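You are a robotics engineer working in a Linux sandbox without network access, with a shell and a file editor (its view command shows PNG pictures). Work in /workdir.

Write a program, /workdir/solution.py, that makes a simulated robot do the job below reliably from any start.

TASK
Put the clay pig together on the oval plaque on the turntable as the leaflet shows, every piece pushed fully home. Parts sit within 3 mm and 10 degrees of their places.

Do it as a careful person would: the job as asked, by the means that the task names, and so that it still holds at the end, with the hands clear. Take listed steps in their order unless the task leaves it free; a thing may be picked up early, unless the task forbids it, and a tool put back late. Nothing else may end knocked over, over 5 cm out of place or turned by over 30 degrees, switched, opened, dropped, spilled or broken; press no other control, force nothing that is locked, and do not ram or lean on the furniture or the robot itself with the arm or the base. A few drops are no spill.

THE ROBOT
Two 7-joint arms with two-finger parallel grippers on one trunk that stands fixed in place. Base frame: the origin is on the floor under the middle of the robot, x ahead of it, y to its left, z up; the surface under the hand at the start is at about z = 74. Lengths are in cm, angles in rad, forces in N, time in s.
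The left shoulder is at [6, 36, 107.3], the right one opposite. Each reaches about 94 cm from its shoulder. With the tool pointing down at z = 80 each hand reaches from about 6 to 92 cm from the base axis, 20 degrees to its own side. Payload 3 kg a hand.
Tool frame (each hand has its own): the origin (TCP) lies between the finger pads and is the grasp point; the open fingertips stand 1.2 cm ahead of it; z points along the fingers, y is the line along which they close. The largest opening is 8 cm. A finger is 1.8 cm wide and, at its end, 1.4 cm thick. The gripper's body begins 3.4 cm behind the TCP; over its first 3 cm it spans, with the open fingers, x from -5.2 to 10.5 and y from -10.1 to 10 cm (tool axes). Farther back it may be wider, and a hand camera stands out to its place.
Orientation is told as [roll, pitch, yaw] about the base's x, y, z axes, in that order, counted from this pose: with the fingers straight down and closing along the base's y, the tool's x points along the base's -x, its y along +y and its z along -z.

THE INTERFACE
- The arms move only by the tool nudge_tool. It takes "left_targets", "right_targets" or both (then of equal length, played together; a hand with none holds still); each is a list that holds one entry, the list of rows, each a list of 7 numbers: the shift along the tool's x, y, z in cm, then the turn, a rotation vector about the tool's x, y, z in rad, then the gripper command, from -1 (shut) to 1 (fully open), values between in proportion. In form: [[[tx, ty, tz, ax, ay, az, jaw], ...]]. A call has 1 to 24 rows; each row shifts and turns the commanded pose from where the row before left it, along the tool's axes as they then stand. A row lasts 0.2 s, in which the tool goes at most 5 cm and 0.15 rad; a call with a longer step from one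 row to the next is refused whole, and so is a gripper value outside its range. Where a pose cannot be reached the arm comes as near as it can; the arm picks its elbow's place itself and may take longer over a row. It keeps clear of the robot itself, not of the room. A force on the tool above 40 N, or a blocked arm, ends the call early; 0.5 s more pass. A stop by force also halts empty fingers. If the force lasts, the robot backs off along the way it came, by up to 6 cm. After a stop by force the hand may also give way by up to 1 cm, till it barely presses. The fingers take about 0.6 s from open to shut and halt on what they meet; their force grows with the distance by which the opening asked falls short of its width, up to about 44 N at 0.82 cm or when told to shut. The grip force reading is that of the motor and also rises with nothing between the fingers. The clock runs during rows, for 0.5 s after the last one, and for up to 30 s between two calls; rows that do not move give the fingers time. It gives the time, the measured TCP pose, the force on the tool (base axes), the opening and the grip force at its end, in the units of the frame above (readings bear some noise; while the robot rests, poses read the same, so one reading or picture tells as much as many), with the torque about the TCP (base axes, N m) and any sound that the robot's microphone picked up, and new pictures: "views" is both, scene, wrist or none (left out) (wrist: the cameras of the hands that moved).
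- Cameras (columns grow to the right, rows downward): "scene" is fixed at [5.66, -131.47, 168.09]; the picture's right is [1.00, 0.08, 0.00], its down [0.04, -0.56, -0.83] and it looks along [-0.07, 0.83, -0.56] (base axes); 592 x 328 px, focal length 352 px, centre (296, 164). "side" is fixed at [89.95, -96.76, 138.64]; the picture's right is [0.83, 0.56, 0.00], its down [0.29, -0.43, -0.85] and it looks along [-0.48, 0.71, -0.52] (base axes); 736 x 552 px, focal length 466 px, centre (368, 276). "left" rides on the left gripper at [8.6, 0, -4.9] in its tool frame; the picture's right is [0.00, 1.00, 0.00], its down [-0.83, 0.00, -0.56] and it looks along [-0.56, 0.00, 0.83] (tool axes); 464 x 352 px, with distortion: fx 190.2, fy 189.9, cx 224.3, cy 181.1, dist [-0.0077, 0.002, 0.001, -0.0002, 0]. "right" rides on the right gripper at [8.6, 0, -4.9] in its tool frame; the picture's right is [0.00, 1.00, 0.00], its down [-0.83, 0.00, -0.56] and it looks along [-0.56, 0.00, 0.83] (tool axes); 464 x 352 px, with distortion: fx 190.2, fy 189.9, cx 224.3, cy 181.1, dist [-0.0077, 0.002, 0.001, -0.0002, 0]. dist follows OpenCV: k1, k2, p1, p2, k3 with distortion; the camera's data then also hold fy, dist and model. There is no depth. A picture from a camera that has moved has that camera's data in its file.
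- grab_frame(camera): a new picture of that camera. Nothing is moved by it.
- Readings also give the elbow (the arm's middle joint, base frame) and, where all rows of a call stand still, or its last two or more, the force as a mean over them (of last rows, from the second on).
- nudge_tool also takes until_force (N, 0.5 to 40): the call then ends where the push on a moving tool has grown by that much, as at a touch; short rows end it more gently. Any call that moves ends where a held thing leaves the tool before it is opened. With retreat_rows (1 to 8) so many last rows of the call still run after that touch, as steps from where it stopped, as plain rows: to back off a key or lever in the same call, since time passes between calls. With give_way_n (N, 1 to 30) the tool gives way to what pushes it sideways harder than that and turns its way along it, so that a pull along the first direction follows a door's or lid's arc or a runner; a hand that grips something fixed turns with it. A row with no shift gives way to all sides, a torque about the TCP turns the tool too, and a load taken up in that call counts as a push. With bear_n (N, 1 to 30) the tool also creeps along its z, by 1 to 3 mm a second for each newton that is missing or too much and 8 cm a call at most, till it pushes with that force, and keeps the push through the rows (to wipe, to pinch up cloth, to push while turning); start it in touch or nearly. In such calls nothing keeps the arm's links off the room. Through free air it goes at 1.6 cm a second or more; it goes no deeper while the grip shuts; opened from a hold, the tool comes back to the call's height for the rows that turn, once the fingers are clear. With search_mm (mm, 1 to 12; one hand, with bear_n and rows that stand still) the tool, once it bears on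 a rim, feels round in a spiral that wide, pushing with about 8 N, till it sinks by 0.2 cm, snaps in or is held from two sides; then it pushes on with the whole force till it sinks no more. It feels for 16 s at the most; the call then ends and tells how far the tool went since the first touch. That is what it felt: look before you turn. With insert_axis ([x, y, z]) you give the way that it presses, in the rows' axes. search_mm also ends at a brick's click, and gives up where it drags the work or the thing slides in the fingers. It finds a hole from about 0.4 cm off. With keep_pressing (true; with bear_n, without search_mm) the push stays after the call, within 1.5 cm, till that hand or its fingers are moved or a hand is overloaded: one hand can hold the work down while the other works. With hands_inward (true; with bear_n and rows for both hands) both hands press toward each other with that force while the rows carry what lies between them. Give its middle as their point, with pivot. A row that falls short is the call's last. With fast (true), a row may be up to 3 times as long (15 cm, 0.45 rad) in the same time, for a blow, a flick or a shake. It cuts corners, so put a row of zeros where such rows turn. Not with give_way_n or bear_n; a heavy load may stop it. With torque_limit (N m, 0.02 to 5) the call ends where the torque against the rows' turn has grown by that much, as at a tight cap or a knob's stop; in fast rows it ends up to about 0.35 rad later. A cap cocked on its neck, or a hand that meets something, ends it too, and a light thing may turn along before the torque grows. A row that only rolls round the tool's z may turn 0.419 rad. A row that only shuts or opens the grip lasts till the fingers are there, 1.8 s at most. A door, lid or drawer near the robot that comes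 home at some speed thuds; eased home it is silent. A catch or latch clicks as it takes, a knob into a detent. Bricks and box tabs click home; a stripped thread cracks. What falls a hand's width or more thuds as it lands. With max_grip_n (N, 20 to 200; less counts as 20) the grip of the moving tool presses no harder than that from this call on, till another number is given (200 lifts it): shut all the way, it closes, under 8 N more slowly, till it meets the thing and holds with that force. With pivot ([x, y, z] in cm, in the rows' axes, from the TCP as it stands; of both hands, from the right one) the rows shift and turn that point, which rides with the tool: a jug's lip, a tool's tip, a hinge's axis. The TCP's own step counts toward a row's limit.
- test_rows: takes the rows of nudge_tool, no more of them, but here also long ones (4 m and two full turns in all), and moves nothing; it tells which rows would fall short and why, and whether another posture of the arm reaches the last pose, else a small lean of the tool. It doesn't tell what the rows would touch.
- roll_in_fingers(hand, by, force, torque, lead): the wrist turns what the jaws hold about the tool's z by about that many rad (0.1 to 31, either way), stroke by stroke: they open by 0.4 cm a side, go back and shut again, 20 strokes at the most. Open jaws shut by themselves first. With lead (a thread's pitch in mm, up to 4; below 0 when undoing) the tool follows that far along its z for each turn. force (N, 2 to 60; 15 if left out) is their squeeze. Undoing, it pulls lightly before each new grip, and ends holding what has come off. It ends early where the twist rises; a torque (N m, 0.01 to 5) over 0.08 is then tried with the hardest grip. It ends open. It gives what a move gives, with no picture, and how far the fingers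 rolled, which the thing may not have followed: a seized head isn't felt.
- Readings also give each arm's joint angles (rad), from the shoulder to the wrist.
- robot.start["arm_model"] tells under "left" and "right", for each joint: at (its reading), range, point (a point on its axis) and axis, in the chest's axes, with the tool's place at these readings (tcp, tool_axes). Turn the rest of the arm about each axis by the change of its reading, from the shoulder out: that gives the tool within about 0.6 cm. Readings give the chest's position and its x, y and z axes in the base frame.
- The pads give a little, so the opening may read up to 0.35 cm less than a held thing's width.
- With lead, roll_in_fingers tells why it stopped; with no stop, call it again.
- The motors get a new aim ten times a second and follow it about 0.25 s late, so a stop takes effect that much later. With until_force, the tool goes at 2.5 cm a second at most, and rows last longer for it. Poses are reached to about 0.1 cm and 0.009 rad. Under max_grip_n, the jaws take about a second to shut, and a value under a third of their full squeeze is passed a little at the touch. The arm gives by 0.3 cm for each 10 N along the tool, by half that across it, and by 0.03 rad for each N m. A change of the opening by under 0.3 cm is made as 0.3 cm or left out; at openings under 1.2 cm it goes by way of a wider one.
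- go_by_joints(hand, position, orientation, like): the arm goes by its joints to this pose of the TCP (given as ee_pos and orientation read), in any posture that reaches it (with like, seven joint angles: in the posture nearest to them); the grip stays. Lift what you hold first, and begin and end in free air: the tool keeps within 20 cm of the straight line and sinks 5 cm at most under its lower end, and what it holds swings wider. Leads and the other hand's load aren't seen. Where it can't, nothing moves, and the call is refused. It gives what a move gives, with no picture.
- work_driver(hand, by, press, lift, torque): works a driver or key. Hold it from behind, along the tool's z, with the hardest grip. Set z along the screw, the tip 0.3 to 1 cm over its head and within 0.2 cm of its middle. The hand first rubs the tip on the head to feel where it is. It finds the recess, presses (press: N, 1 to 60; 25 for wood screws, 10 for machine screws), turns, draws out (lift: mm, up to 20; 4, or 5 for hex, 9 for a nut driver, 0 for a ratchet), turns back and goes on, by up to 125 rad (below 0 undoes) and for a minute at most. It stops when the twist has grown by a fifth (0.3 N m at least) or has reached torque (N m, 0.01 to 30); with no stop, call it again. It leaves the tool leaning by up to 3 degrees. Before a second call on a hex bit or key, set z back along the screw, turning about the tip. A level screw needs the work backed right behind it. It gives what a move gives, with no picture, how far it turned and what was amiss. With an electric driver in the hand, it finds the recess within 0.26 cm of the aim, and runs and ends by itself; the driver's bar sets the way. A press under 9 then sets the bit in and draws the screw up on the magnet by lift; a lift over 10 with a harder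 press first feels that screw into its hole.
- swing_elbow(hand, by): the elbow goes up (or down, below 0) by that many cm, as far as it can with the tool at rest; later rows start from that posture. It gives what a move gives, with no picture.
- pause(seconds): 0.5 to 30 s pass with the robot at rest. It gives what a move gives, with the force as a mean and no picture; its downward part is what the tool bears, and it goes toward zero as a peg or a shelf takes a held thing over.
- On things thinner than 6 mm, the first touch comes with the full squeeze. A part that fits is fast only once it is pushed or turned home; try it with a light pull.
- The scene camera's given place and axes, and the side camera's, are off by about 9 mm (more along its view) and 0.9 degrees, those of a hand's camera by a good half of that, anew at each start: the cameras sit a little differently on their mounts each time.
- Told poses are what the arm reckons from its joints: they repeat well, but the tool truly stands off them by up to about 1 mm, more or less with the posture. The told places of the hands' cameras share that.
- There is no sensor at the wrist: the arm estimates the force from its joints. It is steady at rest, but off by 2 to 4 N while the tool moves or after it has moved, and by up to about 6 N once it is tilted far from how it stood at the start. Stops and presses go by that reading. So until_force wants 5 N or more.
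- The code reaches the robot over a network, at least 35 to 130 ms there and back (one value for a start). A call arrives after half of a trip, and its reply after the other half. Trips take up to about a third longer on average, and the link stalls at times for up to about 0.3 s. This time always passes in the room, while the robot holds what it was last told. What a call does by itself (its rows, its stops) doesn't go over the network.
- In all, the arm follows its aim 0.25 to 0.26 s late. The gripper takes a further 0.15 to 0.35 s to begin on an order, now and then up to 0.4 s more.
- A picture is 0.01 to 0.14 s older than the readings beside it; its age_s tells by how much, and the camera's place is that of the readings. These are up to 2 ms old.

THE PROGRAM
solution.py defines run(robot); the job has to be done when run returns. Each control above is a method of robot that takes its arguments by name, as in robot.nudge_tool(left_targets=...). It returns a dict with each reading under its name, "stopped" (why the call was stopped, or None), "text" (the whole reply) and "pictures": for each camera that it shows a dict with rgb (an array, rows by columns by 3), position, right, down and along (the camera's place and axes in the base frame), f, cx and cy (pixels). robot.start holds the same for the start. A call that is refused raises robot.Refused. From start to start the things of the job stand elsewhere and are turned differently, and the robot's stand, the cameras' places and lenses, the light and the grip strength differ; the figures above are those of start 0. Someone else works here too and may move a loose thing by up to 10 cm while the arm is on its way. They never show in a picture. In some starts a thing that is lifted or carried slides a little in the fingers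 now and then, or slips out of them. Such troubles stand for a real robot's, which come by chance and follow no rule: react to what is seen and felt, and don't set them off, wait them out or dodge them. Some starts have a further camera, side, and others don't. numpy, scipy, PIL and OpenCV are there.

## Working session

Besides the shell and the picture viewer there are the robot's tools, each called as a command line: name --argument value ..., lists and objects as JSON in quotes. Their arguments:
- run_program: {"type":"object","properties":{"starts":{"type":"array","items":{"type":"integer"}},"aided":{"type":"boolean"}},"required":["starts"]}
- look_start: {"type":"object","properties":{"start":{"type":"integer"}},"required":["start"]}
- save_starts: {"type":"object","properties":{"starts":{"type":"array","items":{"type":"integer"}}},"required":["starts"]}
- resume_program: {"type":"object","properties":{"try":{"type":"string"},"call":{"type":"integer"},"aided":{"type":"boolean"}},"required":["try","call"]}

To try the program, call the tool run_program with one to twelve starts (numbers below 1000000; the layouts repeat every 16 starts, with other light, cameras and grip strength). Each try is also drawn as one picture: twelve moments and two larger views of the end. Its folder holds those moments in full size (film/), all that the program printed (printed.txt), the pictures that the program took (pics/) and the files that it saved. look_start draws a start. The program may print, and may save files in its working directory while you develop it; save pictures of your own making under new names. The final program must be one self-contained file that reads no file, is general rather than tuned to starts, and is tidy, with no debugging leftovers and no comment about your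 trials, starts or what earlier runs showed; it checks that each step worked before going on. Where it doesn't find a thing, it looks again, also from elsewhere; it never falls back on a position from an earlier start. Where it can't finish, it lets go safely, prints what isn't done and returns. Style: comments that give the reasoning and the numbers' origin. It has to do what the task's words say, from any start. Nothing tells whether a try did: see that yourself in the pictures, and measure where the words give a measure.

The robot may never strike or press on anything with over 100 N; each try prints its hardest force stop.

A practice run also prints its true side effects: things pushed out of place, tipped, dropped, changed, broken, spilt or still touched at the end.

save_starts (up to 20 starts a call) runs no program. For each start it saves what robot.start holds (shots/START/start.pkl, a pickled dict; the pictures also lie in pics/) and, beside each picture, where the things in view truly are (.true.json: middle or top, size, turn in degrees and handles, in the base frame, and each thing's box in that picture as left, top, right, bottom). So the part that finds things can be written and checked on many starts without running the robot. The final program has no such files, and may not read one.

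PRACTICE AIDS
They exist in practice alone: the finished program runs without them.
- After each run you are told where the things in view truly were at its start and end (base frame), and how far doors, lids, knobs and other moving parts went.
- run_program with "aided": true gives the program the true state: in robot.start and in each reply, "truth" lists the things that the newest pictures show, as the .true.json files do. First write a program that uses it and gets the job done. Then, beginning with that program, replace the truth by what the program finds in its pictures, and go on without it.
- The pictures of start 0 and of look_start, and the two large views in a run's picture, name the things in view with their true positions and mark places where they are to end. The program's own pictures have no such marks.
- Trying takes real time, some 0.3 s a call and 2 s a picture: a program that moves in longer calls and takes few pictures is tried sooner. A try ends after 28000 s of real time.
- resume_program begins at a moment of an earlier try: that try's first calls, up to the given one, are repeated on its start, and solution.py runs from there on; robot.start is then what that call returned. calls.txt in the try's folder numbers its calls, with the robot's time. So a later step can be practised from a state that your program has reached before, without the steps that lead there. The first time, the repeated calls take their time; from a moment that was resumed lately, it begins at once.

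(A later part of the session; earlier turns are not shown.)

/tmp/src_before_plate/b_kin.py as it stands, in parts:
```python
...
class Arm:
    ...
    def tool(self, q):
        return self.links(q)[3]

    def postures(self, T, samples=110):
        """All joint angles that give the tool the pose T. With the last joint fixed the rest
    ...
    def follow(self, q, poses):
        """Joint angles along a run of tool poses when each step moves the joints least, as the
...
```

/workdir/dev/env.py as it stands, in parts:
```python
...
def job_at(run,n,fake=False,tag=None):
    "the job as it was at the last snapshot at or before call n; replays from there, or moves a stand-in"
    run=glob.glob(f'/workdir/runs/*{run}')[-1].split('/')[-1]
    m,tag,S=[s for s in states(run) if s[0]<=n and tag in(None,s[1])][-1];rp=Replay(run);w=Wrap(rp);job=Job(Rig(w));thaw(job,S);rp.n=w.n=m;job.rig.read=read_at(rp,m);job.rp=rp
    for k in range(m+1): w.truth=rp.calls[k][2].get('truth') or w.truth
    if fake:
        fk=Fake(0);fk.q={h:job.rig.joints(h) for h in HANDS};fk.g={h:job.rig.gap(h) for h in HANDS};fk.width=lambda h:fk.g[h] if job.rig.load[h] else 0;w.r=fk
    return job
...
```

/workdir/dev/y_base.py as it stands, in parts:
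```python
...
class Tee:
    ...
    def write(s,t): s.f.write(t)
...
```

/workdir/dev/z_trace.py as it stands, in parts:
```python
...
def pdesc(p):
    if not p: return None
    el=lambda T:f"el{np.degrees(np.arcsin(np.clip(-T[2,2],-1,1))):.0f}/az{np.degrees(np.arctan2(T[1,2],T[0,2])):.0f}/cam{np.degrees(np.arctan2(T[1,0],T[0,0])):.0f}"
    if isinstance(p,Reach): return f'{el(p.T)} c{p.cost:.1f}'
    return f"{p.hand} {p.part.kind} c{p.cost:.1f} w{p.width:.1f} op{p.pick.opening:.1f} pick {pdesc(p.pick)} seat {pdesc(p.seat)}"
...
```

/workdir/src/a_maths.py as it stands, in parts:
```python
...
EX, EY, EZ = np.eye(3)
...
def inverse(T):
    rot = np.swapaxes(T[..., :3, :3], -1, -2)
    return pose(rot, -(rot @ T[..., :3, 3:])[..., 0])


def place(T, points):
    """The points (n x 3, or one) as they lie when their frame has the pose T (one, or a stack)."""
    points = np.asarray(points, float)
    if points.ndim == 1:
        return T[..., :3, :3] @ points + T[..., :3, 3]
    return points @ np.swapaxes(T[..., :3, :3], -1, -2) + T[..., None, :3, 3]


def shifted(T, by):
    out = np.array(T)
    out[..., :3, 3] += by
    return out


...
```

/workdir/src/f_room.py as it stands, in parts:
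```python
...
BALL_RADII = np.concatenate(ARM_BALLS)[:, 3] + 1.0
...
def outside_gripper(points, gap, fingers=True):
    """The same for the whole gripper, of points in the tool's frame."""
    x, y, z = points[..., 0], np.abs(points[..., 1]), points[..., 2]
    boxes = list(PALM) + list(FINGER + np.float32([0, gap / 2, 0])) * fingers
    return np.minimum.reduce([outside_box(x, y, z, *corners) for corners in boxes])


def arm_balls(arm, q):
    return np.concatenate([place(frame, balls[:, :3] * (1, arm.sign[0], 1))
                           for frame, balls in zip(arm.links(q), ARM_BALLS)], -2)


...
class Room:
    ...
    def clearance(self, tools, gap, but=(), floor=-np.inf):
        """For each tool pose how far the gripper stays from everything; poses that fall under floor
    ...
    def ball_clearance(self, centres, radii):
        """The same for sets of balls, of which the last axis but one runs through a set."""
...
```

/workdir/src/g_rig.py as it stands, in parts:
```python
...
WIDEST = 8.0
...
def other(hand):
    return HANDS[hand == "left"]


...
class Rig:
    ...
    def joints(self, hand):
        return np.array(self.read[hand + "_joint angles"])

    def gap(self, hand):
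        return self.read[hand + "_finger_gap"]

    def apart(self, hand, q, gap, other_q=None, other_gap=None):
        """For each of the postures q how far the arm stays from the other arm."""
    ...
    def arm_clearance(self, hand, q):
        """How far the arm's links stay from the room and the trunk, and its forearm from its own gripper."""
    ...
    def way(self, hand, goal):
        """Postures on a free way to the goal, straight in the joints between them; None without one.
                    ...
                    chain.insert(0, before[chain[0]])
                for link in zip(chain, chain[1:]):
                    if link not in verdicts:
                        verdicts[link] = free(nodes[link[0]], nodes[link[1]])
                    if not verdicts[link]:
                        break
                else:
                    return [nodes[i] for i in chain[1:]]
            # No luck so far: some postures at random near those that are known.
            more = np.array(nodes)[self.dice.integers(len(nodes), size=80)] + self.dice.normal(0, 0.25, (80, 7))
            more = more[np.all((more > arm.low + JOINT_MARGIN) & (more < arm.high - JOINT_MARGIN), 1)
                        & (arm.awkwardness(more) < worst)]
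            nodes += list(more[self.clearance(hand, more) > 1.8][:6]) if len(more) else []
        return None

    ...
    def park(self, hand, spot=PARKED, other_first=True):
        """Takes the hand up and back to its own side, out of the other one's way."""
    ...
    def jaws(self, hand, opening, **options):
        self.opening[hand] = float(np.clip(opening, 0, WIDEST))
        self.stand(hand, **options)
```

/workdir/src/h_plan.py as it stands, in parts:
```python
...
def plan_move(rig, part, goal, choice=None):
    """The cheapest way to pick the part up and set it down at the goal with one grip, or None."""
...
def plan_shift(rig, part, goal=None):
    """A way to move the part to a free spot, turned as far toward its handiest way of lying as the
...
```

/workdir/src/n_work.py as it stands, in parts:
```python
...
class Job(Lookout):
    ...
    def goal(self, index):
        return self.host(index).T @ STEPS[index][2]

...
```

View /workdir/v/a.png

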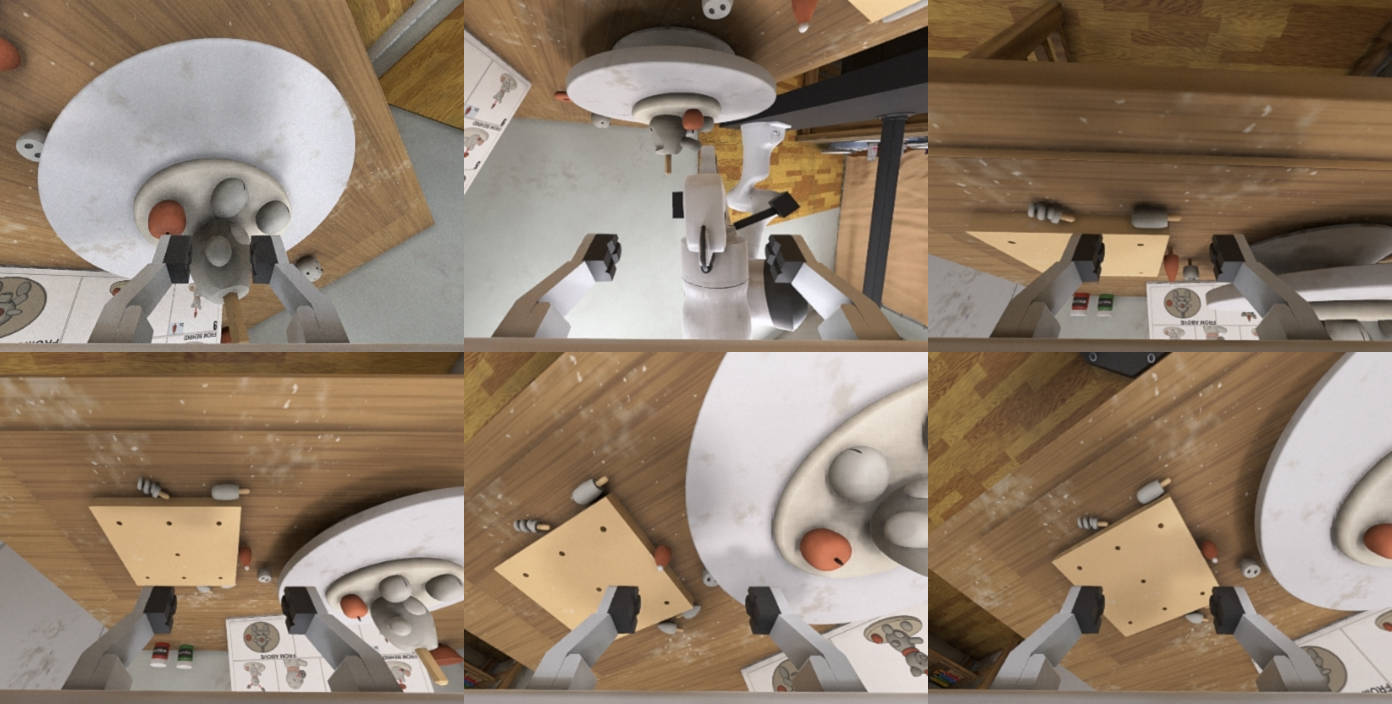

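View /workdir/runs/034_start1010/film.png

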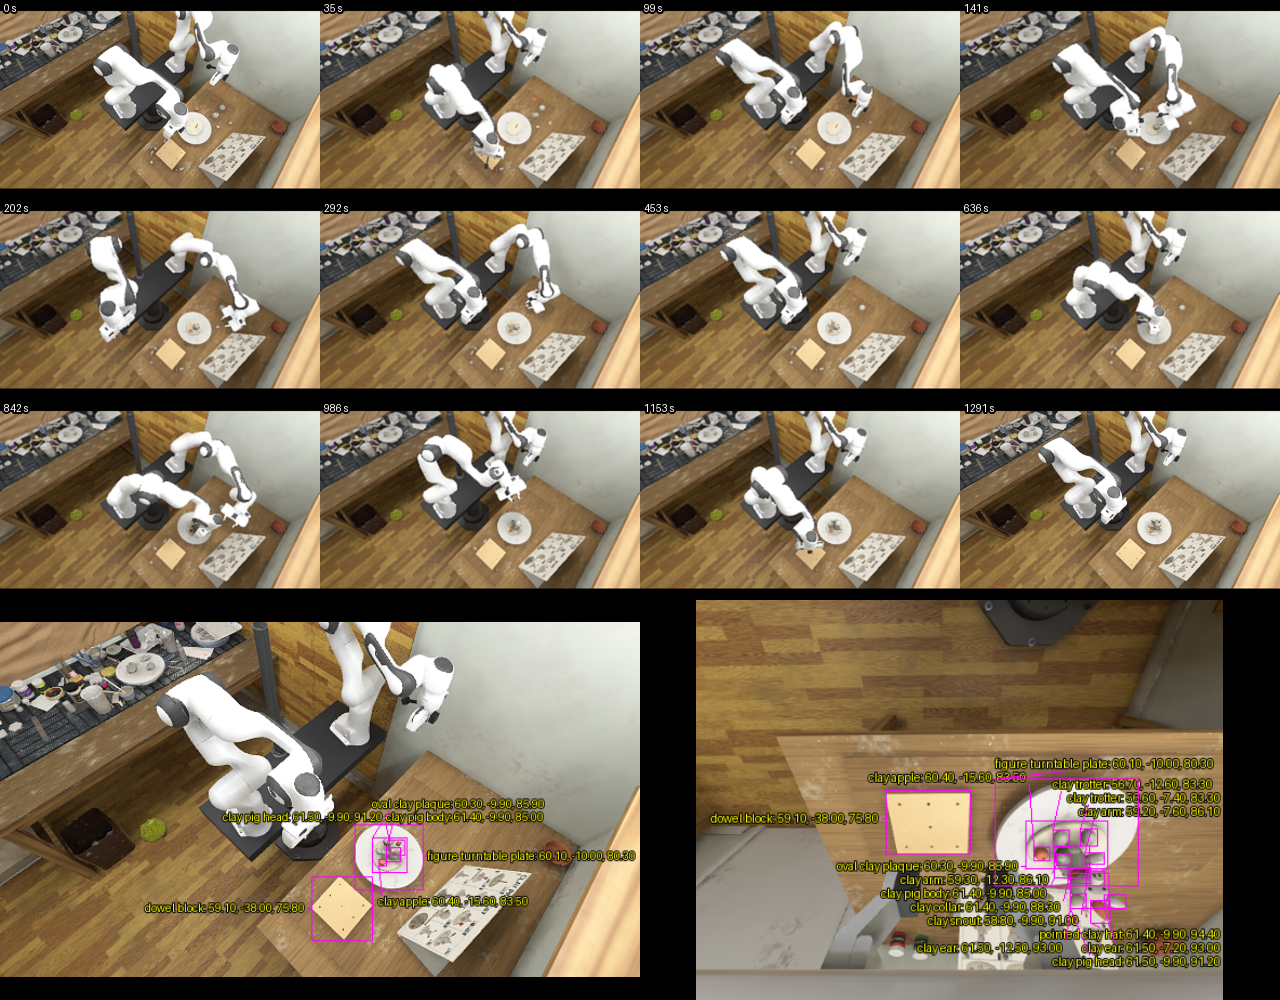

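```bash
cd /workdir; cat src/d_parts.py; cat dev/judge.py; cat dev/sag.py
```

```text
# ----------------------------------------------------------------------------------------------
# The kit. Sizes are the parts' outlines as the hand cameras show them; profiles are (height,
# radius). A part's origin is the middle of the face that it sits on, its z points away from that
# face, and the pig looks along -y.
# ----------------------------------------------------------------------------------------------
DOWEL = 1.22                # how far dowels and pegs stand out
DOWEL_RADIUS = 0.275
HOLE_RADIUS = 0.29
PLAQUE_TOP, ROD_TOP, ROD_AT = 1.32, 10.0, 1.2
PLAQUE_RADII = np.array([7.98, 6.22])
BODY_TOP, COLLAR_TOP, HEAD_TOP = 5.51, 1.155, 4.68
PEGS = {"trotter": [(2.62, -3.62), (-2.62, -3.62)], "apple": [(5.74, 0)]}
ARM_FACES = [face_at((s * 1.70, -1.58, 3.63), s * 46, 25.5) for s in (1, -1)]
TAIL_FACE = face_at((0, 2.56, 2.0), 180, 26)
EAR_FACES = [face_at((s * 1.945, 0, 3.81), s * 90, 41) for s in (1, -1)]
SNOUT_FACE = face_at((0, -2.37, 2.17), 0, 20)
HAT_FACE = pose(at=(0, 0, HEAD_TOP))
SNOUT_TOP, NOSTRIL_AT = 1.46, 0.42
TROTTER_STRETCH = 1.345     # its length over its width
UNDERSIDE = pose(about(0, np.pi))


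def rounded(profile, stretch=1.0, sides=28):
    return lathe(profile, stretch, sides, rings=2 * len(profile) - 1)


def pin(foot, tip):
    """A dowel or peg on the z axis, chamfered at its tip."""
    shoulder = tip - 0.19 * np.sign(tip - foot)
    return lathe([(foot, DOWEL_RADIUS), (shoulder, DOWEL_RADIUS), (tip, DOWEL_RADIUS - 0.125)], sides=16)


def make_shapes():
    dowel = Solid(pin(0, -DOWEL), "wood")
    torso = cut(rounded([(0, 1.88), (0.6, 2.49), (1.4, 2.79), (2.3, 2.81), (3.3, 2.72), (4.4, 2.39),
                         (BODY_TOP, 1.58)], sides=48), ARM_FACES)
    head_faces = EAR_FACES + [SNOUT_FACE, HAT_FACE]
    skull = cut(rounded([(0, 1.53), (0.5, 2.18), (1.2, 2.6), (2.1, 2.75), (3.1, 2.59), (4.0, 2.12),
                         (HEAD_TOP + 0.02, 1.23)], sides=48), head_faces)
    rod = np.r_[box((-0.4, -0.4, PLAQUE_TOP), (0.4, 0.4, ROD_TOP - 0.25)),
                box((-0.17, -0.17, ROD_TOP - 0.1), (0.17, 0.17, ROD_TOP))]
    return {
        "plaque": [Solid(lathe([(0, 0.994), (PLAQUE_TOP - 0.35, 1), (PLAQUE_TOP, 0.971)], sides=48)
                         * np.r_[PLAQUE_RADII, 1], "cream"),
                   Solid(rod + (0, ROD_AT, 0), "wood")]
        + [Solid(pin(0, 1.27) + (*at, PLAQUE_TOP), "wood") for at in PEGS["trotter"] + PEGS["apple"]],
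        "body": [Solid(cut(torso, [TAIL_FACE]), "clay"),
                 Solid(torso[(place(inverse(TAIL_FACE), torso)[:, 1] < -2.7) & (torso[:, 1] > 0)], "clay"),
                 mark(pose(about(2, np.pi / 4), (0, 0, BODY_TOP)), 0.594, sides=4)]
        + [mark(face, HOLE_RADIUS) for face in ARM_FACES + [TAIL_FACE]],
        "head": [Solid(skull, "clay")] + [mark(face, HOLE_RADIUS) for face in head_faces]
        + [Solid(ball((s * 1.147, -2.05, 3.6), 0.235), "dark") for s in (1, -1)],
        "collar": [Solid(rounded([(0, 1.83), (0.58, 2.11), (COLLAR_TOP, 1.86)]), "red"),
                   mark(pose(at=(0, 0, COLLAR_TOP)), 0.63), mark(UNDERSIDE, 0.63)],
        "apple": [Solid(rounded([(0, 0.79), (0.4, 1.11), (1.0, 1.3), (1.6, 1.31), (2.16, 1.14), (2.45, 0.62),
                                 (2.5, 0.05)]), "red"),
                  Solid(ball((0, 0, 2.62), (0.13, 0.13, 0.35)), "dark"), mark(UNDERSIDE, HOLE_RADIUS)],
        "trotter": [Solid(rounded([(0, 0.98), (0.4, 1.18), (0.9, 1.225), (1.4, 1.155), (1.93, 0.87), (2.15, 0.43),
                                   (2.2, 0.03)], TROTTER_STRETCH), "clay"), mark(UNDERSIDE, HOLE_RADIUS)],
        "arm": [Solid(rounded([(0, 0.70), (0.7, 0.83), (1.5, 0.865), (2.1, 0.83), (2.67, 0.70), (2.93, 0.34),
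                               (2.98, 0.03)]), "clay"), dowel],
        "ear": [Solid(rounded([(0, 0.86), (0.4, 1.01), (0.9, 1.07), (1.5, 0.97), (2.1, 0.65), (2.7, 0.16)],
                              0.54), "clay"), dowel],
        "snout": [Solid(rounded([(0, 1.01), (0.73, 1.135), (SNOUT_TOP, 1.02)]), "clay"), dowel]
        + [mark(pose(at=(s * NOSTRIL_AT, 0, SNOUT_TOP)), 0.2, 1.45) for s in (1, -1)],
        "tail": [Solid(lathe([(0, 0.65), (1.8, 0.667), (2.3, 0.35)]), "clay"), dowel],
        "hat": [Solid(rounded([(0, 0.88), (0.5, 0.92), (1.1, 0.86), (1.7, 0.71), (2.4, 0.45)]), "red"), dowel,
                Solid(lathe([(2.4, 0.45), (2.8, 0.2)]), "red"), Solid(ball((0, 0, 2.99), 0.28), "white")],
    }


SHAPES = make_shapes()


@dataclass
class Kind:
    waist: float            # the height at which the part is widest, and so is gripped
    width: float            # across x there
    depth: float            # across y there
    turns: int              # in how many turns about z it looks the same; 0 for a round part
    stroke: float           # how far it slides from the first touch till it is home
    tilts: tuple            # degrees from upright at which it rests on a top; the first is the handiest
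    fill: float = 1.0       # how much of its shape the clay fills: the tail is a coil

    @property
    def long_axis(self):
        """x or y: the one that stays level when the part lies on its side."""
        return int(self.depth > self.width)


KINDS = {
    "body": Kind(2.9, 5.5, 5.5, 1, ROD_TOP - PLAQUE_TOP, (0,)),
    "apple": Kind(1.35, 2.6, 2.6, 0, 1.27, (0,)),
    "trotter": Kind(1.0, 2.35, 3.2, 1, 1.27, (0, 90, 148, 180)),
    "arm": Kind(1.5, 1.68, 1.68, 0, DOWEL, (90, 0)),
    "collar": Kind(0.6, 4.1, 4.1, 0, ROD_TOP - PLAQUE_TOP - BODY_TOP, (0,)),
    "tail": Kind(1.5, 1.35, 1.35, 0, DOWEL, (90, 0), 0.8),
    "head": Kind(2.15, 5.35, 5.35, 1, ROD_TOP - PLAQUE_TOP - BODY_TOP - COLLAR_TOP, (0,)),
    "snout": Kind(0.73, 2.25, 2.25, 2, DOWEL, (90, 0, 180)),
    "ear": Kind(0.95, 2.13, 1.2, 2, DOWEL, (90, 0)),
    "hat": Kind(0.6, 1.8, 1.8, 0, DOWEL, (106, 0)),
}

MARKED = ("trotter", "snout")       # only a small mark tells how these are turned

# The leaflet's order: each part's kind, the part that takes it, and its place on that one.
STEPS = ([("body", "plaque", pose(at=(0, ROD_AT, PLAQUE_TOP)))]
         + [(kind, "plaque", pose(at=(*at, PLAQUE_TOP))) for kind in ("apple", "trotter") for at in PEGS[kind]]
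         + [("arm", "body", face) for face in ARM_FACES]
         + [("collar", "plaque", pose(at=(0, ROD_AT, PLAQUE_TOP + BODY_TOP))), ("tail", "body", TAIL_FACE),
            ("head", "plaque", pose(at=(0, ROD_AT, PLAQUE_TOP + BODY_TOP + COLLAR_TOP))),
            ("snout", "head", SNOUT_FACE)]
         + [("ear", "head", face) for face in EAR_FACES] + [("hat", "head", HAT_FACE)])


def thing_at(kind, T):
    return Thing(kind, SHAPES[kind], T)


# final true offsets (mm), tilt and roll of every seated part, from the last truth of an aided run
exec(open('/workdir/dev/env.py').read())
def judge(truth):
    T=[t for t in truth if t['name'] in NAMES];get=lambda k:[t for t in T if NAMES[t['name']]==k];out=[]
    for kind,host,S in STEPS:
        if not get(kind) or not get(host): out.append(kind+' ?');continue
        G=true_thing(get(host)[0]).T@S;t=min(get(kind),key=lambda t:np.linalg.norm(t['centre']-G[:3,3]));zc=t['size'][2]/2-1.2*(KINDS[kind].stroke==DOWEL)
        d=(place(inverse(G),t['centre'])-zc*EZ)*10;dt=t['tilt']-np.degrees(np.arccos(np.clip(G[2,2],-1,1)));n=KINDS[kind].turns
        dy=(t['yaw']-yaw(G)+180/n)%(360/n)-180/n if n else 0
        out.append(f"{kind[:4]} {np.linalg.norm(d):.1f}/{d[2]:.1f} t{dt:.0f}"+(f" y{dy:.1f}" if n else ''))
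    return ' | '.join(out)
if __name__=='__main__':
  for pat in sys.argv[1:]:
    for d in sorted(glob.glob(f'/workdir/runs/{pat}')):
        last={}
        for name,k,r in Replay(d.split('/')[-1]).calls:
            tr=r.get('truth') or []
            for nm in {t['name'] for t in tr}:
                ts=[t for t in tr if t['name']==nm]
                if len(ts)>=len(last.get(nm,[])): last[nm]=ts
        print(d[-11:],judge(sum(last.values(),[])))
import re,sys,glob,collections
D=collections.defaultdict(list)
for pat in sys.argv[1:]:
  for d in sorted(glob.glob(f'/workdir/runs/{pat}')):
    kind=None;last=None
    for l in open(d+'/log.txt'):
        if l.startswith('=='): kind=l.split()[3]
        s=re.sub(r'\s+',' ',l).replace('[ ','[').replace(' ]',']')
        if 'OFF' in s and 'TRUE' in s: last=(re.search(r'OFF (\[.*?\] \[.*?\])',s)[1],s[s.index('TRUE')+5:].strip())
        if 'CHECK' in s and kind in('arm','ear','snout','tail'): D[kind].append(f"{d[-10:]} {last[0]:34} {last[1]:24} -> {s[s.index('CHECK')+11:]}")
for k in D: print(k);print('\n'.join(D[k]))
```

```bash
cd /workdir; export OPENBLAS_NUM_THREADS=1; cat > dev/t_way.py <<'E'
exec(open('/workdir/dev/env.py').read())
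import time
for run,n in (('034_start1019',585),('034_start1003',None)):
    if n is None:
        L=open(f'/workdir/runs/{run}/log.txt').read().split('\n');i=[k for k,l in enumerate(L) if 'no free way' in l][0]
        n=int([l for l in L[:i] if l.startswith('== step')][-1].split('call')[1].split()[0])
    job=job_at(run,n,fake=True);rig=job.rig
    parts=[p for p in job.room.loose if p.kind=='ear']
    plan=plan_move(rig,parts[0],job.goal(11)) or plan_shift(rig,parts[0],job.goal(11));h=plan.hand
    print(run,n,pdesc(plan),rig.joints(h).round(2),plan.pick.q.round(2),rig.clearance(h,np.array([rig.joints(h),plan.pick.q])))
    rig.park(other(h));rig.jaws(h,plan.pick.opening)
    print('direct',[bool(rig.way(h,plan.pick.q)) for _ in range(5)])
    rig.park(h);print('parked',rig.joints(h).round(2),[bool(rig.way(h,plan.pick.q)) for _ in range(5)])
E
python3 dev/t_way.py; grep -c "no free way" runs/03[0-4]*/log.txt | grep -v ":0"
```

```text
034_start1019 585 right ear c8.6 w2.2 op3.8 pick el81/az-178/cam-178 c0.9 seat el90/az-150/cam-148 c1.0 [ 0.44  0.3   0.33  2.46 -2.4   1.35 -2.63] [ 0.27  0.94  0.17  1.27 -0.09  1.09  0.4 ] [0.99 2.  ]
#586    0.7 r nudge 1r [0. 0. 0.] j3.8  -> [55.39, -5.47, 95.5] F[0, 0, 0] M[0, 0, 0] g3.8000000000000003/0 
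direct [False, False, False, False, True]
#587    2.5 l go_by  -> [33.01, 46.99, 116.02] F[0, 0, 0] M[0, 0, 0] g6.88/0 
runs/032_start133/log.txt:3
runs/034_start1003/log.txt:1
runs/034_start1019/log.txt:2Traceback (most recent call last):
  File "/workdir/src/g_rig.py", line 193, in park
    self.go(hand, T)
    ~~~~~~~^^^^^^^^^
  File "/workdir/src/g_rig.py", line 166, in go
    raise NoWay("there is no free way")
NoWay: there is no free way

During handling of the above exception, another exception occurred:

Traceback (most recent call last):
  File "/workdir/dev/t_way.py", line 13, in <module>
    rig.park(h);print('parked',rig.joints(h).round(2),[bool(rig.way(h,plan.pick.q)) for _ in range(5)])
    ~~~~~~~~^^^
  File "/workdir/src/g_rig.py", line 198, in park
    self.go(hand, T)
    ~~~~~~~^^^^^^^^^
  File "/workdir/src/g_rig.py", line 166, in go
    raise NoWay("there is no free way")
NoWay: there is no free way
```

```bash
cd /workdir; export OPENBLAS_NUM_THREADS=1; cat > dev/t_way2.py <<'E'
exec(open('/workdir/dev/env.py').read())
np.set_printoptions(linewidth=200,precision=2,suppress=True)
job=job_at('034_start1019',585,fake=True);rig=job.rig;h='right';arm=rig.arms[h];start=rig.joints(h)
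T=arm.tool(start);print(T);print('trail');print(np.array(rig.trail[h][-5:]))
def terms(q):
    tools=arm.tool(q);balls=arm_balls(arm,q)
    own=(outside_gripper(place(inverse(tools), balls[:, :8]), WIDEST) - BALL_RADII[:8] + 1).min(1)
    return np.array([rig.room.clearance(tools,rig.gap(h)),rig.arm_clearance(h,q)+1,rig.room.ball_clearance(balls,BALL_RADII)+1,own+1])
for by in (8 * EZ - 4 * T[:3, 2], (108 - T[2, 3]) * EZ, 14 * EZ + 12 * arm.side * EY - 8 * EX):
    q = arm.postures(shifted(T, by));q=q[np.argsort(np.sum((q - start) ** 2, 1))[:1]]
    print(by,q)
    if len(q): print(terms(np.linspace(start,q[0],10)))
for q in rig.trail[h][-3:]: print('trail',q);print(terms(np.linspace(start,q,10)))
print(arm.low,arm.high)
E
python3 dev/t_way2.py; cat src/b_kin.py; grep -n "== step 10 ear" -A40 runs/034_start1019/log.txt | grep -v "refit\|load\|OFF" | tail -22 | cut -c1-150
```

```text
[[-0.   -0.03  1.   55.38]
 [ 0.75  0.66  0.03 -5.47]
 [-0.66  0.75  0.02 95.48]
 [ 0.    0.    0.    1.  ]]
trail
[[-0.17  0.7   0.37  1.83 -0.36  0.54 -3.26]
 [ 0.03  0.35  0.01  1.92 -0.01  0.87 -1.06]
 [ 0.13  0.85  0.09  1.48 -0.09  0.81 -0.87]
 [ 0.12  0.66  0.1   1.48 -0.07  1.   -0.87]
 [ 0.47 -0.03  0.26  2.46 -2.27  1.06 -2.8 ]]
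[-4.   -0.1   7.91] [[-0.74  0.08  1.56  2.58 -2.3   1.26 -2.75]]
[[ 0.99  1.32  1.92  2.    2.    2.    2.    2.    2.    2.  ]
 [ 6.78  7.82  8.62  9.39  9.45  9.51  9.57  9.63  9.11  8.58]
 [ 6.78  7.82  8.62  9.46 10.37 11.28 12.11 12.78 13.43 14.04]
 [ 9.21  9.27  9.33  9.39  9.45  9.51  9.57  9.63  9.69  9.75]]
[ 0.    0.   12.52] [[-0.41 -0.07  1.14  2.46 -2.29  1.03 -2.75]]
[[ 0.99  1.02  0.87  1.16  2.    2.    2.    2.    2.    2.  ]
 [ 6.78  7.55  8.22  9.14  9.77 10.22 10.2  10.08  9.95  9.82]
 [ 6.78  7.55  8.22  9.14  9.77 10.36 11.07 11.8  12.47 13.04]
 [ 9.21  9.41  9.62  9.82 10.02 10.22 10.2  10.08  9.95  9.82]]
[ -8. -12.  14.] [[ 0.44 -0.49  0.16  2.86 -2.42  0.93 -2.7 ]]
[[ 0.99  1.62  2.    2.    2.    2.    2.    2.    2.    2.  ]
 [ 6.78  8.74  9.75  9.05  7.27  5.4   3.47  1.5  -0.47 -2.42]
 [ 6.78  8.74 10.6  12.47 14.5  16.28 17.69 18.92 19.94 20.78]
 [ 9.21  9.48  9.75 10.02 10.28 10.23 10.1   9.96  9.8   9.64]]
trail [ 0.13  0.85  0.09  1.48 -0.09  0.81 -0.87]
[[ 0.99 -1.77 -0.82 -1.9  -1.24 -0.51  1.81  1.07  1.04  2.  ]
 [ 6.78  4.25  1.89 -0.17 -2.19 -0.25  4.    4.04  3.3   4.49]
 [ 6.78  4.25  1.89 -0.17 -2.19 -0.25  4.    4.04  3.3   4.49]
 [ 9.21  9.55  9.51  8.01  7.75  8.07  8.37  8.67  8.95  9.22]]
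trail [ 0.12  0.66  0.1   1.48 -0.07  1.   -0.87]
[[ 0.99 -1.7  -0.41  0.99  2.    2.    2.    2.    2.    2.  ]
 [ 6.78  4.28  2.15  0.51  0.59  4.55  7.71  7.92  8.12  6.91]
 [ 6.78  4.28  2.15  0.51  0.59  4.55  8.21 10.12  8.32  6.91]
 [ 9.21  9.43  9.57  8.1   7.29  7.5   7.71  7.92  8.12  8.32]]
trail [ 0.47 -0.03  0.26  2.46 -2.27  1.06 -2.8 ]
[[ 0.99  1.03  0.85  0.77  0.89  1.42  2.    2.    2.    2.  ]
 [ 6.78  7.44  7.87  8.47  9.24 10.05 10.16 10.03  9.88  9.72]
 [ 6.78  7.44  7.87  8.47  9.24 10.05 10.68 11.39 12.24 13.2 ]
 [ 9.21  9.4   9.59  9.78  9.96 10.15 10.16 10.03  9.88  9.72]]
[-2.86 -1.73 -2.86  0.1  -2.86 -0.58 -3.65] [2.86 1.73 2.86 3.04 2.86 3.12 2.08]
# ----------------------------------------------------------------------------------------------
# The arms' kinematics. The lengths are those of robot.start["arm_model"] with all joints at zero,
# where the arm stands straight up and its joints turn about z, y, z, y, z, y, z.
# ----------------------------------------------------------------------------------------------
UPPER_ARM = np.array([8.25, 0, 31.6])       # shoulder to elbow
FOREARM = np.array([-8.25, 0, 38.4])        # elbow to wrist
WRIST_TO_TCP = np.array([-8.8, 0, 20.7])
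JOINT_MARGIN = 0.12                         # kept from each joint's end, so that short moves still fit


class Arm:
    def __init__(self, hand, start):
        model = start["arm_model"][hand]
        self.hand = hand
        self.side = 1 if hand == "left" else -1
        self.shoulder = np.add(start["chest position"], model["point"][0])
        self.sign = np.where(np.arange(7) % 2, 1, np.sign(model["axis"][0][2]))
        self.low, self.high = np.array(model["range"]).T

    def links(self, q):
        """The frames of the elbow, the forearm's end, the wrist and the tool, for joint angles q."""
        a = np.asarray(q) * self.sign
        upper = about(2, a[..., 0]) @ about(1, a[..., 1]) @ about(2, a[..., 2])
        lower = upper @ about(1, a[..., 3])
        twisted = lower @ about(2, a[..., 4])
        wrist = twisted @ about(1, a[..., 5])
        elbow_at = self.shoulder + upper @ UPPER_ARM
        wrist_at = elbow_at + lower @ FOREARM
        return (pose(lower, elbow_at), pose(twisted, wrist_at), pose(wrist, wrist_at),
                pose(wrist @ about(2, a[..., 6]), wrist_at + wrist @ WRIST_TO_TCP))

    def tool(self, q):
        return self.links(q)[3]

    def postures(self, T, samples=110):
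        """All joint angles that give the tool the pose T. With the last joint fixed the rest
        follows in closed form, so that joint is stepped through its range."""
        last = np.linspace(self.low[6], self.high[6], samples) * self.sign[6]
        wrist = T[:3, :3] @ about(2, -last)
        reach = T[:3, 3] - wrist @ WRIST_TO_TCP - self.shoulder
        upper, fore = np.linalg.norm(UPPER_ARM), np.linalg.norm(FOREARM)
        cosine = (np.sum(reach ** 2, 1) - upper ** 2 - fore ** 2) / (2 * upper * fore)
        bend = (np.arccos(np.clip(cosine, -1, 1)) + np.arctan2(UPPER_ARM[0], UPPER_ARM[2])
                - np.arctan2(FOREARM[0], FOREARM[2]))
        in_forearm = about(1, -bend) @ UPPER_ARM + FOREARM
        in_wrist = np.einsum("nji,nj->ni", wrist, reach)
        sine = -in_wrist[:, 1] / np.minimum(in_forearm[:, 0], -1e-6)
        keep = np.flatnonzero((np.abs(cosine) < 0.985) & (np.abs(sine) < 1))   # never quite stretched
        twist = np.arcsin(sine[keep])
        twist, keep = np.r_[twist, wrap(np.pi - twist)], np.r_[keep, keep]
        nod = wrap(np.arctan2(in_forearm[keep, 0] * np.cos(twist), in_forearm[keep, 2])
                   - np.arctan2(in_wrist[keep, 0], in_wrist[keep, 2]))
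        r = wrist[keep] @ about(1, -nod) @ about(2, -twist) @ about(1, -bend[keep])
        lean = np.arccos(np.clip(r[:, 2, 2], -1, 1))
        first, third = np.arctan2(r[:, 1, 2], r[:, 0, 2]), np.arctan2(r[:, 2, 1], -r[:, 2, 0])
        rest = np.c_[bend[keep], twist, nod, last[keep]]
        q = np.r_[np.c_[first, lean, third, rest],
                  np.c_[wrap(first + np.pi), -lean, wrap(third + np.pi), rest]] * self.sign
        return q[np.all((q > self.low + JOINT_MARGIN) & (q < self.high - JOINT_MARGIN), 1)]

    def awkwardness(self, q):
        """Small for an elbow that stands up over the line from shoulder to wrist, for an arm that is
        not stretched and for joints far from their ends."""
        room = np.minimum(q - self.low, self.high - q)
        return (0.5 * q[..., 0] ** 2 + 0.8 * q[..., 2] ** 2 + 0.3 * q[..., 4] ** 2
                + 6 * np.sum(np.maximum(0.5 - room, 0) ** 2, -1)
                + 6 * np.maximum(1.15 - q[..., 3], 0) ** 2)

    def follow(self, q, poses):
        """Joint angles along a run of tool poses when each step moves the joints least, as the
        robot's own straight moves roughly do; None where that leaves the joints' ranges."""
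        out = []
        for T in poses:
            for _ in range(8):
                near = self.tool(q + np.r_[np.zeros((1, 7)), 1e-4 * np.eye(7)])
                miss = np.c_[(T[:3, 3] - near[:, :3, 3]) / 30,
                             turn_vector(T[:3, :3] @ np.swapaxes(near[:, :3, :3], 1, 2))]
                if np.linalg.norm(miss[0]) < 1e-3:
                    break
                slope = (miss[0] - miss[1:]).T / 1e-4
                q = q + slope.T @ np.linalg.solve(slope @ slope.T + 1e-4 * np.eye(6), miss[0])
            else:
                return None
            if np.any(q < self.low + 0.03) or np.any(q > self.high - 0.03) or q[3] < 0.7:
                return None
            out.append(q)
        return np.array(out)


803-#549  881.7 r go_by  -> [70.25, -29.15, 87.67] F[1.2, 1.5, -0.5] M[-0.1, 0.19, -0.07] g3.72/0.0 
804-#550  883.9 r go_by  -> [67.97, -33.48, 94.95] F[3.6, 1.3, 0.6] M[-0.3, 0.43, -0.17] g3.72/0.0 
805-#551  885.4 r go_by  -> [75.99, -21.43, 80.91] F[1.2, 0.6, 0.9] M[-0.01, 0.04, -0.02] g3.72/0.0 
807-   confirm ear [ 75.97 -21.35  74.58] [ 0.45  0.89 -0.  ] [err ear [ 0.1  0.2 -0.2] 1d x1]
808-#553  888.3 r nudge 6r [0.  0.  5.5] j3.7 {'until_force': 8} -> [76.0, -21.49, 75.4] F[0.7, 1.8, 0.2] M[-0.14, 0.01, 0.05] g3.72/0.1 
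809-#554  889.5 r nudge 1r [0. 0. 0.] j0.0  -> [76.01, -21.5, 75.4] F[0.71, 1.79, 0.08] M[-0.14, 0.02, 0.06] g1.95/36.0 
810-#555  890.8 r nudge 4r [-0.   0.  -5.5] j0.0  -> [75.98, -21.45, 80.89] F[1.0, 2.1, 0.1] M[-0.36, 0.17, -0.14] g1.95/36.0 
814:== step 10 ear call 556 t 891
815-   plan_seat 0.0s el-0/az1/cam91 c2.6
816-#557  892.5 r go_by  -> [75.99, -21.48, 92.87] F[1.6, 0.6, 1.0] M[-0.04, 0.21, -0.2] g1.95/35.8 
817-#558  895.2 r go_by  -> [67.15, -18.15, 99.89] F[4.6, 1.5, 2.5] M[0.14, 0.57, -0.52] g1.95/36.0 
818-#559  898.0 r go_by  -> [55.32, -5.59, 107.94] F[4.3, 0.3, 1.0] M[0.03, 0.22, -0.18] g1.95/36.3 
819-#560  899.3 r go_by  -> [55.32, -5.59, 95.71] F[4.3, -1.1, 1.9] M[0.05, 0.32, -0.1] g1.95/36.0 
820-#561  907.6 l go_by  -> [60.01, -11.53, 105.33] F[0.2, 0.8, 0.3] M[-0.24, 0.32, 0.09] g6.88/0.2 
827-#565  910.3 r nudge 3r [1.67 0.05 0.07] j0.0 {'until_force': 8} -> [55.39, -4.28, 94.72] F[3.7, -0.3, 0.6] M[-0.07, 0.06, -0.16] g1.95/36.1 
832-#568  912.4 r nudge 1r [ 0.02 -0.04 -0.07] j0.0 {'until_force': 8} -> [55.3, -4.27, 94.58] F[2.9, 0.1, 2.3] M[-0.08, 0.19, -0.21] g1.95/35.9 
837-#571  914.8 r nudge 2r [ 0.77  0.   -0.  ] j0.0 {'until_force': 8} -> [55.29, -3.74, 94.1] F[3.6, -0.1, 2.8] M[-0.05, 0.31, -0.24] g1.95/35.8 
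842-#574  917.2 r nudge 1r [ 0.45  0.   -0.  ] j0.0 {'until_force': 8} -> [55.32, -3.41, 93.81] F[2.5, -0.7, 2.2] M[0.02, 0.17, -0.08] g1.95/36.1 
847-#577  919.4 r nudge 1r [ 0.45  0.   -0.  ] j0.0 {'until_force': 8} -> [55.32, -3.06, 93.54] F[2.6, -1.3, 1.9] M[0.03, 0.19, -0.19] g1.95/35.9 
852-#580  921.5 r nudge 1r [ 0.09 -0.1  -0.  ] j0.0 {'until_force': 8} -> [55.34, -3.08, 93.49] F[2.5, -1.1, 2.8] M[0.1, 0.19, -0.17] g1.95/36.1 
853-#581  922.9 r nudge 1r [0. 0. 0.] j2.8  -> [55.32, -3.08, 93.39] F[2.53, -0.36, 1.84] M[0.09, 0.2, -0.17] g2.76/0.1 
854-#582  924.1 r nudge 3r [-3.22 -0.01  0.02] j2.8  -> [55.35, -5.49, 95.51] F[2.7, -0.5, 2.2] M[-0.07, 0.43, -0.13] g2.76/0.0 
```

```bash
cd /workdir; export OPENBLAS_NUM_THREADS=1; cat > dev/t_way3.py <<'E'
exec(open('/workdir/dev/env.py').read())
np.set_printoptions(linewidth=200,precision=2,suppress=True)
job=job_at('034_start1019',585,fake=True);rig=job.rig;h='right';arm=rig.arms[h];start=rig.joints(h)
def terms(q):
    tools=arm.tool(q);balls=arm_balls(arm,q)
    return np.array([rig.room.clearance(tools,rig.gap(h)),rig.arm_clearance(h,q)+1,rig.room.ball_clearance(balls,BALL_RADII)+1,rig.apart(h,q,rig.gap(h))]).min(1)
T=arm.tool(start);N={'t1':rig.trail[h][-1],'t2':rig.trail[h][-2],'neutral':np.r_[0,-0.35,0,2.25,0,1.2,start[6]],'n0':np.r_[0,-0.35,0,2.25,0,1.2,0],'keep':np.r_[0,-0.35,0,2.25,start[4:]],'keep2':np.r_[0,-0.35,0,1.9,start[4:]]}
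for k,by in enumerate((8 * EZ - 4 * T[:3, 2], (108 - T[2, 3]) * EZ, 14 * EZ + 12 * arm.side * EY - 8 * EX)):
    q = arm.postures(shifted(T, by));N['up%d'%k]=q[np.argmin(np.sum((q - start) ** 2, 1))]
N['start']=start
for k,q in N.items(): print(k,q,arm.tool(q)[:3,3],terms(q[None]))
for a,b in itertools.combinations(N,2): print(a,b,terms(np.linspace(N[a],N[b],40)))
E
python3 dev/t_way3.py;  grep -n "no free way" -B8 -A1 runs/032_start133/log.txt | cut -c1-150 | head -24
```

```text
t1 [ 0.47 -0.03  0.26  2.46 -2.27  1.06 -2.8 ] [ 55.36  -5.6  107.93] [ 2.    9.72 13.2  13.35]
t2 [ 0.12  0.66  0.1   1.48 -0.07  1.   -0.87] [ 75.99 -21.61  92.83] [ 2.    6.91  6.91 31.8 ]
neutral [ 0.   -0.35  0.    2.25  0.    1.2  -2.63] [ 51.57 -35.99 114.87] [ 2.   10.07 39.78 35.06]
n0 [ 0.   -0.35  0.    2.25  0.    1.2   0.  ] [ 51.57 -35.99 114.87] [ 2.    7.89 39.41 42.35]
keep [ 0.   -0.35  0.    2.25 -2.4   1.35 -2.63] [ 58.69 -48.3  143.74] [ 2.    9.21 39.92 45.62]
keep2 [ 0.   -0.35  0.    1.9  -2.4   1.35 -2.63] [ 53.95 -48.3  162.63] [ 2.    9.21 51.8  45.62]
up0 [-0.74  0.08  1.56  2.58 -2.3   1.26 -2.75] [ 51.38  -5.57 103.39] [ 2.    8.58 14.04 14.01]
up1 [-0.41 -0.07  1.14  2.46 -2.29  1.03 -2.75] [ 55.38  -5.47 108.  ] [ 2.    9.82 13.04 13.3 ]
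up2 [ 0.44 -0.49  0.16  2.86 -2.42  0.93 -2.7 ] [ 47.38 -17.47 109.48] [ 2.   -2.42 20.78 21.89]
start [ 0.44  0.29  0.33  2.46 -2.4   1.35 -2.63] [55.38 -5.47 95.48] [ 0.99  6.78  6.78 18.56]
t1 t2 [ 2.    5.94  5.94 13.35]
t1 neutral [ 2.    8.32 13.2  13.35]
t1 n0 [ 2.    7.29 12.89 13.23]
t1 keep [ 2.    8.07 13.2  13.35]
t1 keep2 [ 2.    9.21 13.2  13.35]
t1 up0 [ 2.    8.58 12.8  13.11]
t1 up1 [ 2.    9.72 13.04 13.25]
t1 up2 [ 2.   -2.42 13.2  13.35]
t1 start [ 0.76  6.78  6.78 13.14]
t2 neutral [ 2.    6.91  6.91 31.8 ]
t2 n0 [ 2.    6.91  6.91 31.8 ]
t2 keep [ 2.    6.91  6.91 30.41]
t2 keep2 [ 2.    6.91  6.91 30.55]
t2 up0 [ 1.6   6.47  6.47 13.04]
t2 up1 [ 2.    6.91  6.91 12.37]
t2 up2 [ 2.   -2.42  6.91 18.6 ]
t2 start [-1.92 -0.19 -0.19 14.83]
neutral n0 [ 2.    7.27 38.9  33.61]
neutral keep [ 2.    6.9  39.35 28.15]
neutral keep2 [ 2.    9.21 39.78 28.75]
neutral up0 [ 2.    7.89 12.62 14.01]
neutral up1 [ 2.    8.67 13.04 13.3 ]
neutral up2 [ 2.   -2.48 20.78 18.34]
neutral start [-1.37  6.78  6.78 16.45]
n0 keep [ 2.    6.66 39.31 32.35]
n0 keep2 [ 2.    6.66 39.41 31.9 ]
n0 up0 [ 2.    7.05 10.78 14.01]
n0 up1 [ 2.    7.3  12.33 13.3 ]
n0 up2 [ 2.   -2.48 20.78 18.16]
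n0 start [-1.33  6.66  6.78 15.78]
keep keep2 [ 2.    9.21 39.92 45.62]
keep up0 [ 2.    8.01 12.45 14.01]
keep up1 [ 2.    8.01 13.04 13.3 ]
keep up2 [ 2.   -2.42 20.78 19.73]
keep start [-1.75  6.58  6.58 16.53]
keep2 up0 [ 2.    8.58 12.17 13.75]
keep2 up1 [ 2.    9.21 13.04 13.3 ]
keep2 up2 [ 2.   -2.42 20.78 17.8 ]
keep2 start [-1.52  6.08  6.08 14.99]
up0 up1 [ 2.    8.58 12.8  13.25]
up0 up2 [ 2.   -2.42 13.56 14.01]
up0 start [ 0.95  6.78  6.78 13.53]
up1 up2 [ 2.   -2.42 13.04 13.3 ]
up1 start [ 0.87  6.78  6.78 13.3 ]
up2 start [ 0.99 -2.42  6.78 17.71]
858-   plan_move 0.7s None
859--- make_room [11]
860-   plan_move 0.2s None
861-   plan_move 0.0s None
862-   plan_move 0.1s right ear c10.4 w2.1 op3.7 pick el90/az55/cam176 c0.6 seat el0/az1/cam90 c3.3
863-   plan_shift 1.4s right ear c8.8 w2.9 op4.5 pick el90/az0/cam-34 c0.7 seat el90/az0/cam116 c0.6
864-#589  852.8 r nudge 1r [0. 0. 0.] j4.5  -> [65.65, -15.4, 95.59] F[-2.38, -0.5, -3.84] M[0.0, -0.5, 0.26] g4.53/0.1 
865-   way 0.3s None
866:Step 12: there is no free way.
867-== step 11 ear call 589 t 853
868-   plan_move 0.6s None
869--- make_room [11]
870-   plan_move 0.2s None
871-   plan_move 0.0s None
872-   plan_move 0.1s right ear c10.4 w2.1 op3.7 pick el90/az55/cam176 c0.6 seat el0/az1/cam90 c3.3
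873-   plan_shift 1.4s right ear c8.8 w2.9 op4.5 pick el90/az0/cam-34 c0.9 seat el90/az0/cam116 c0.6
874-#590  856.0 r nudge 1r [0. 0. 0.] j4.5  -> [65.65, -15.41, 95.59] F[-2.38, -0.47, -3.88] M[-0.01, -0.5, 0.25] g4.53/0.0 
875-   way 0.3s None
876:Step 12: there is no free way.
877-== step 11 ear call 590 t 856
878-   plan_move 0.6s None
879--- make_room [11]
880-   plan_move 0.3s None
881-   plan_move 0.0s None
```

```bash
cd /workdir; export OPENBLAS_NUM_THREADS=1; cat dev/ed.py; cat > dev/t_way.py <<'E'
exec(open('/workdir/dev/env.py').read())
import time
for run in ('034_start1019','034_start1003','032_start133'):
    L=open(f'/workdir/runs/{run}/log.txt').read().split('\n');i=[k for k,l in enumerate(L) if 'no free way' in l][0]
    n=int([l for l in L[:i] if l.startswith('== step')][-1].split('call')[1].split()[0])
    job=job_at(run,n,fake=True);rig=job.rig
    parts=[p for p in job.room.loose if p.kind=='ear']
    plan=plan_move(rig,parts[0],job.goal(11)) or plan_shift(rig,parts[0],job.goal(11));h=plan.hand
    rig.park(other(h));rig.jaws(h,plan.pick.opening);t=time.time()
    W=[rig.way(h,plan.pick.q) for _ in range(20)]
    print(run,n,'found',sum(map(bool,W)),'of 20',round((time.time()-t)/20,2),'s',[len(w) for w in W if w],
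      'min clear',[round(float(min(rig.clearance(h,np.linspace(a,b,30)).min() for a,b in zip([rig.joints(h)]+w,w))),2) for w in W[:6] if w],rig.clearance(h,rig.joints(h)[None]))
E
python3 dev/t_way.py | grep -v '^#'
python3 - <<'E'
p='/workdir/src/g_rig.py';s=open(p).read()
a="""            # No luck so far: some postures at random near those that are known.
"""
b="""            # No luck so far: short moves straight back out of the two ends, in which the elbow stays put,
            # and some postures at random near those that are known.
            for end, T in zip(nodes, arm.tool(np.array([start, goal]))):
                run = arm.follow(end, [shifted(T, self.dice.normal(0, 1, 3) + 2 * EZ - 5 * T[:3, 2])])
                nodes += [] if run is None else list(run)
"""
assert s.count(a)==1;open(p,'w').write(s.replace(a,b))
E
python3 dev/t_way.py | grep -v '^#'
```

```text
def sub(f,a,b,n=1):
    f='/workdir/'+f;s=open(f).read();assert s.count(a)>=1,(f,a);open(f,'w').write(s.replace(a,b) if n==0 else s.replace(a,b,n))
def between(f,a,b,new):
    f='/workdir/'+f;s=open(f).read();i=s.index(a);j=s.index(b,i) if b else len(s);open(f,'w').write(s[:i]+new+s[j:])
034_start1019 585 found 4 of 20 0.44 s [3, 3, 3, 3] min clear [1.21] [1.26]
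034_start1003 633 found 5 of 20 0.47 s [3, 3, 3, 3, 3] min clear [] [1.27]
032_start133 588 found 20 of 20 0.24 s [3, 3, 3, 3, 3, 3, 3, 3, 3, 3, 3, 3, 3, 3, 3, 3, 3, 3, 3, 3] min clear [1.34, 1.34, 1.34, 1.34, 1.34, 1.34] [1.5]
034_start1019 585 found 20 of 20 0.73 s [3, 3, 4, 3, 3, 4, 3, 3, 4, 3, 3, 3, 3, 4, 3, 3, 3, 3, 3, 3] min clear [1.26, 1.12, 1.16, 1.22, 1.26, 1.08] [1.26]
034_start1003 633 found 20 of 20 0.63 s [3, 3, 3, 3, 3, 3, 3, 3, 3, 3, 3, 4, 3, 3, 4, 3, 3, 2, 3, 3] min clear [1.07, 1.23, 1.21, 1.27, 1.27, 1.16] [1.27]
032_start133 588 found 20 of 20 0.32 s [3, 3, 3, 3, 3, 3, 3, 3, 3, 3, 3, 3, 3, 3, 3, 3, 3, 3, 3, 3] min clear [1.34, 1.34, 1.34, 1.34, 1.34, 1.34] [1.5]
```

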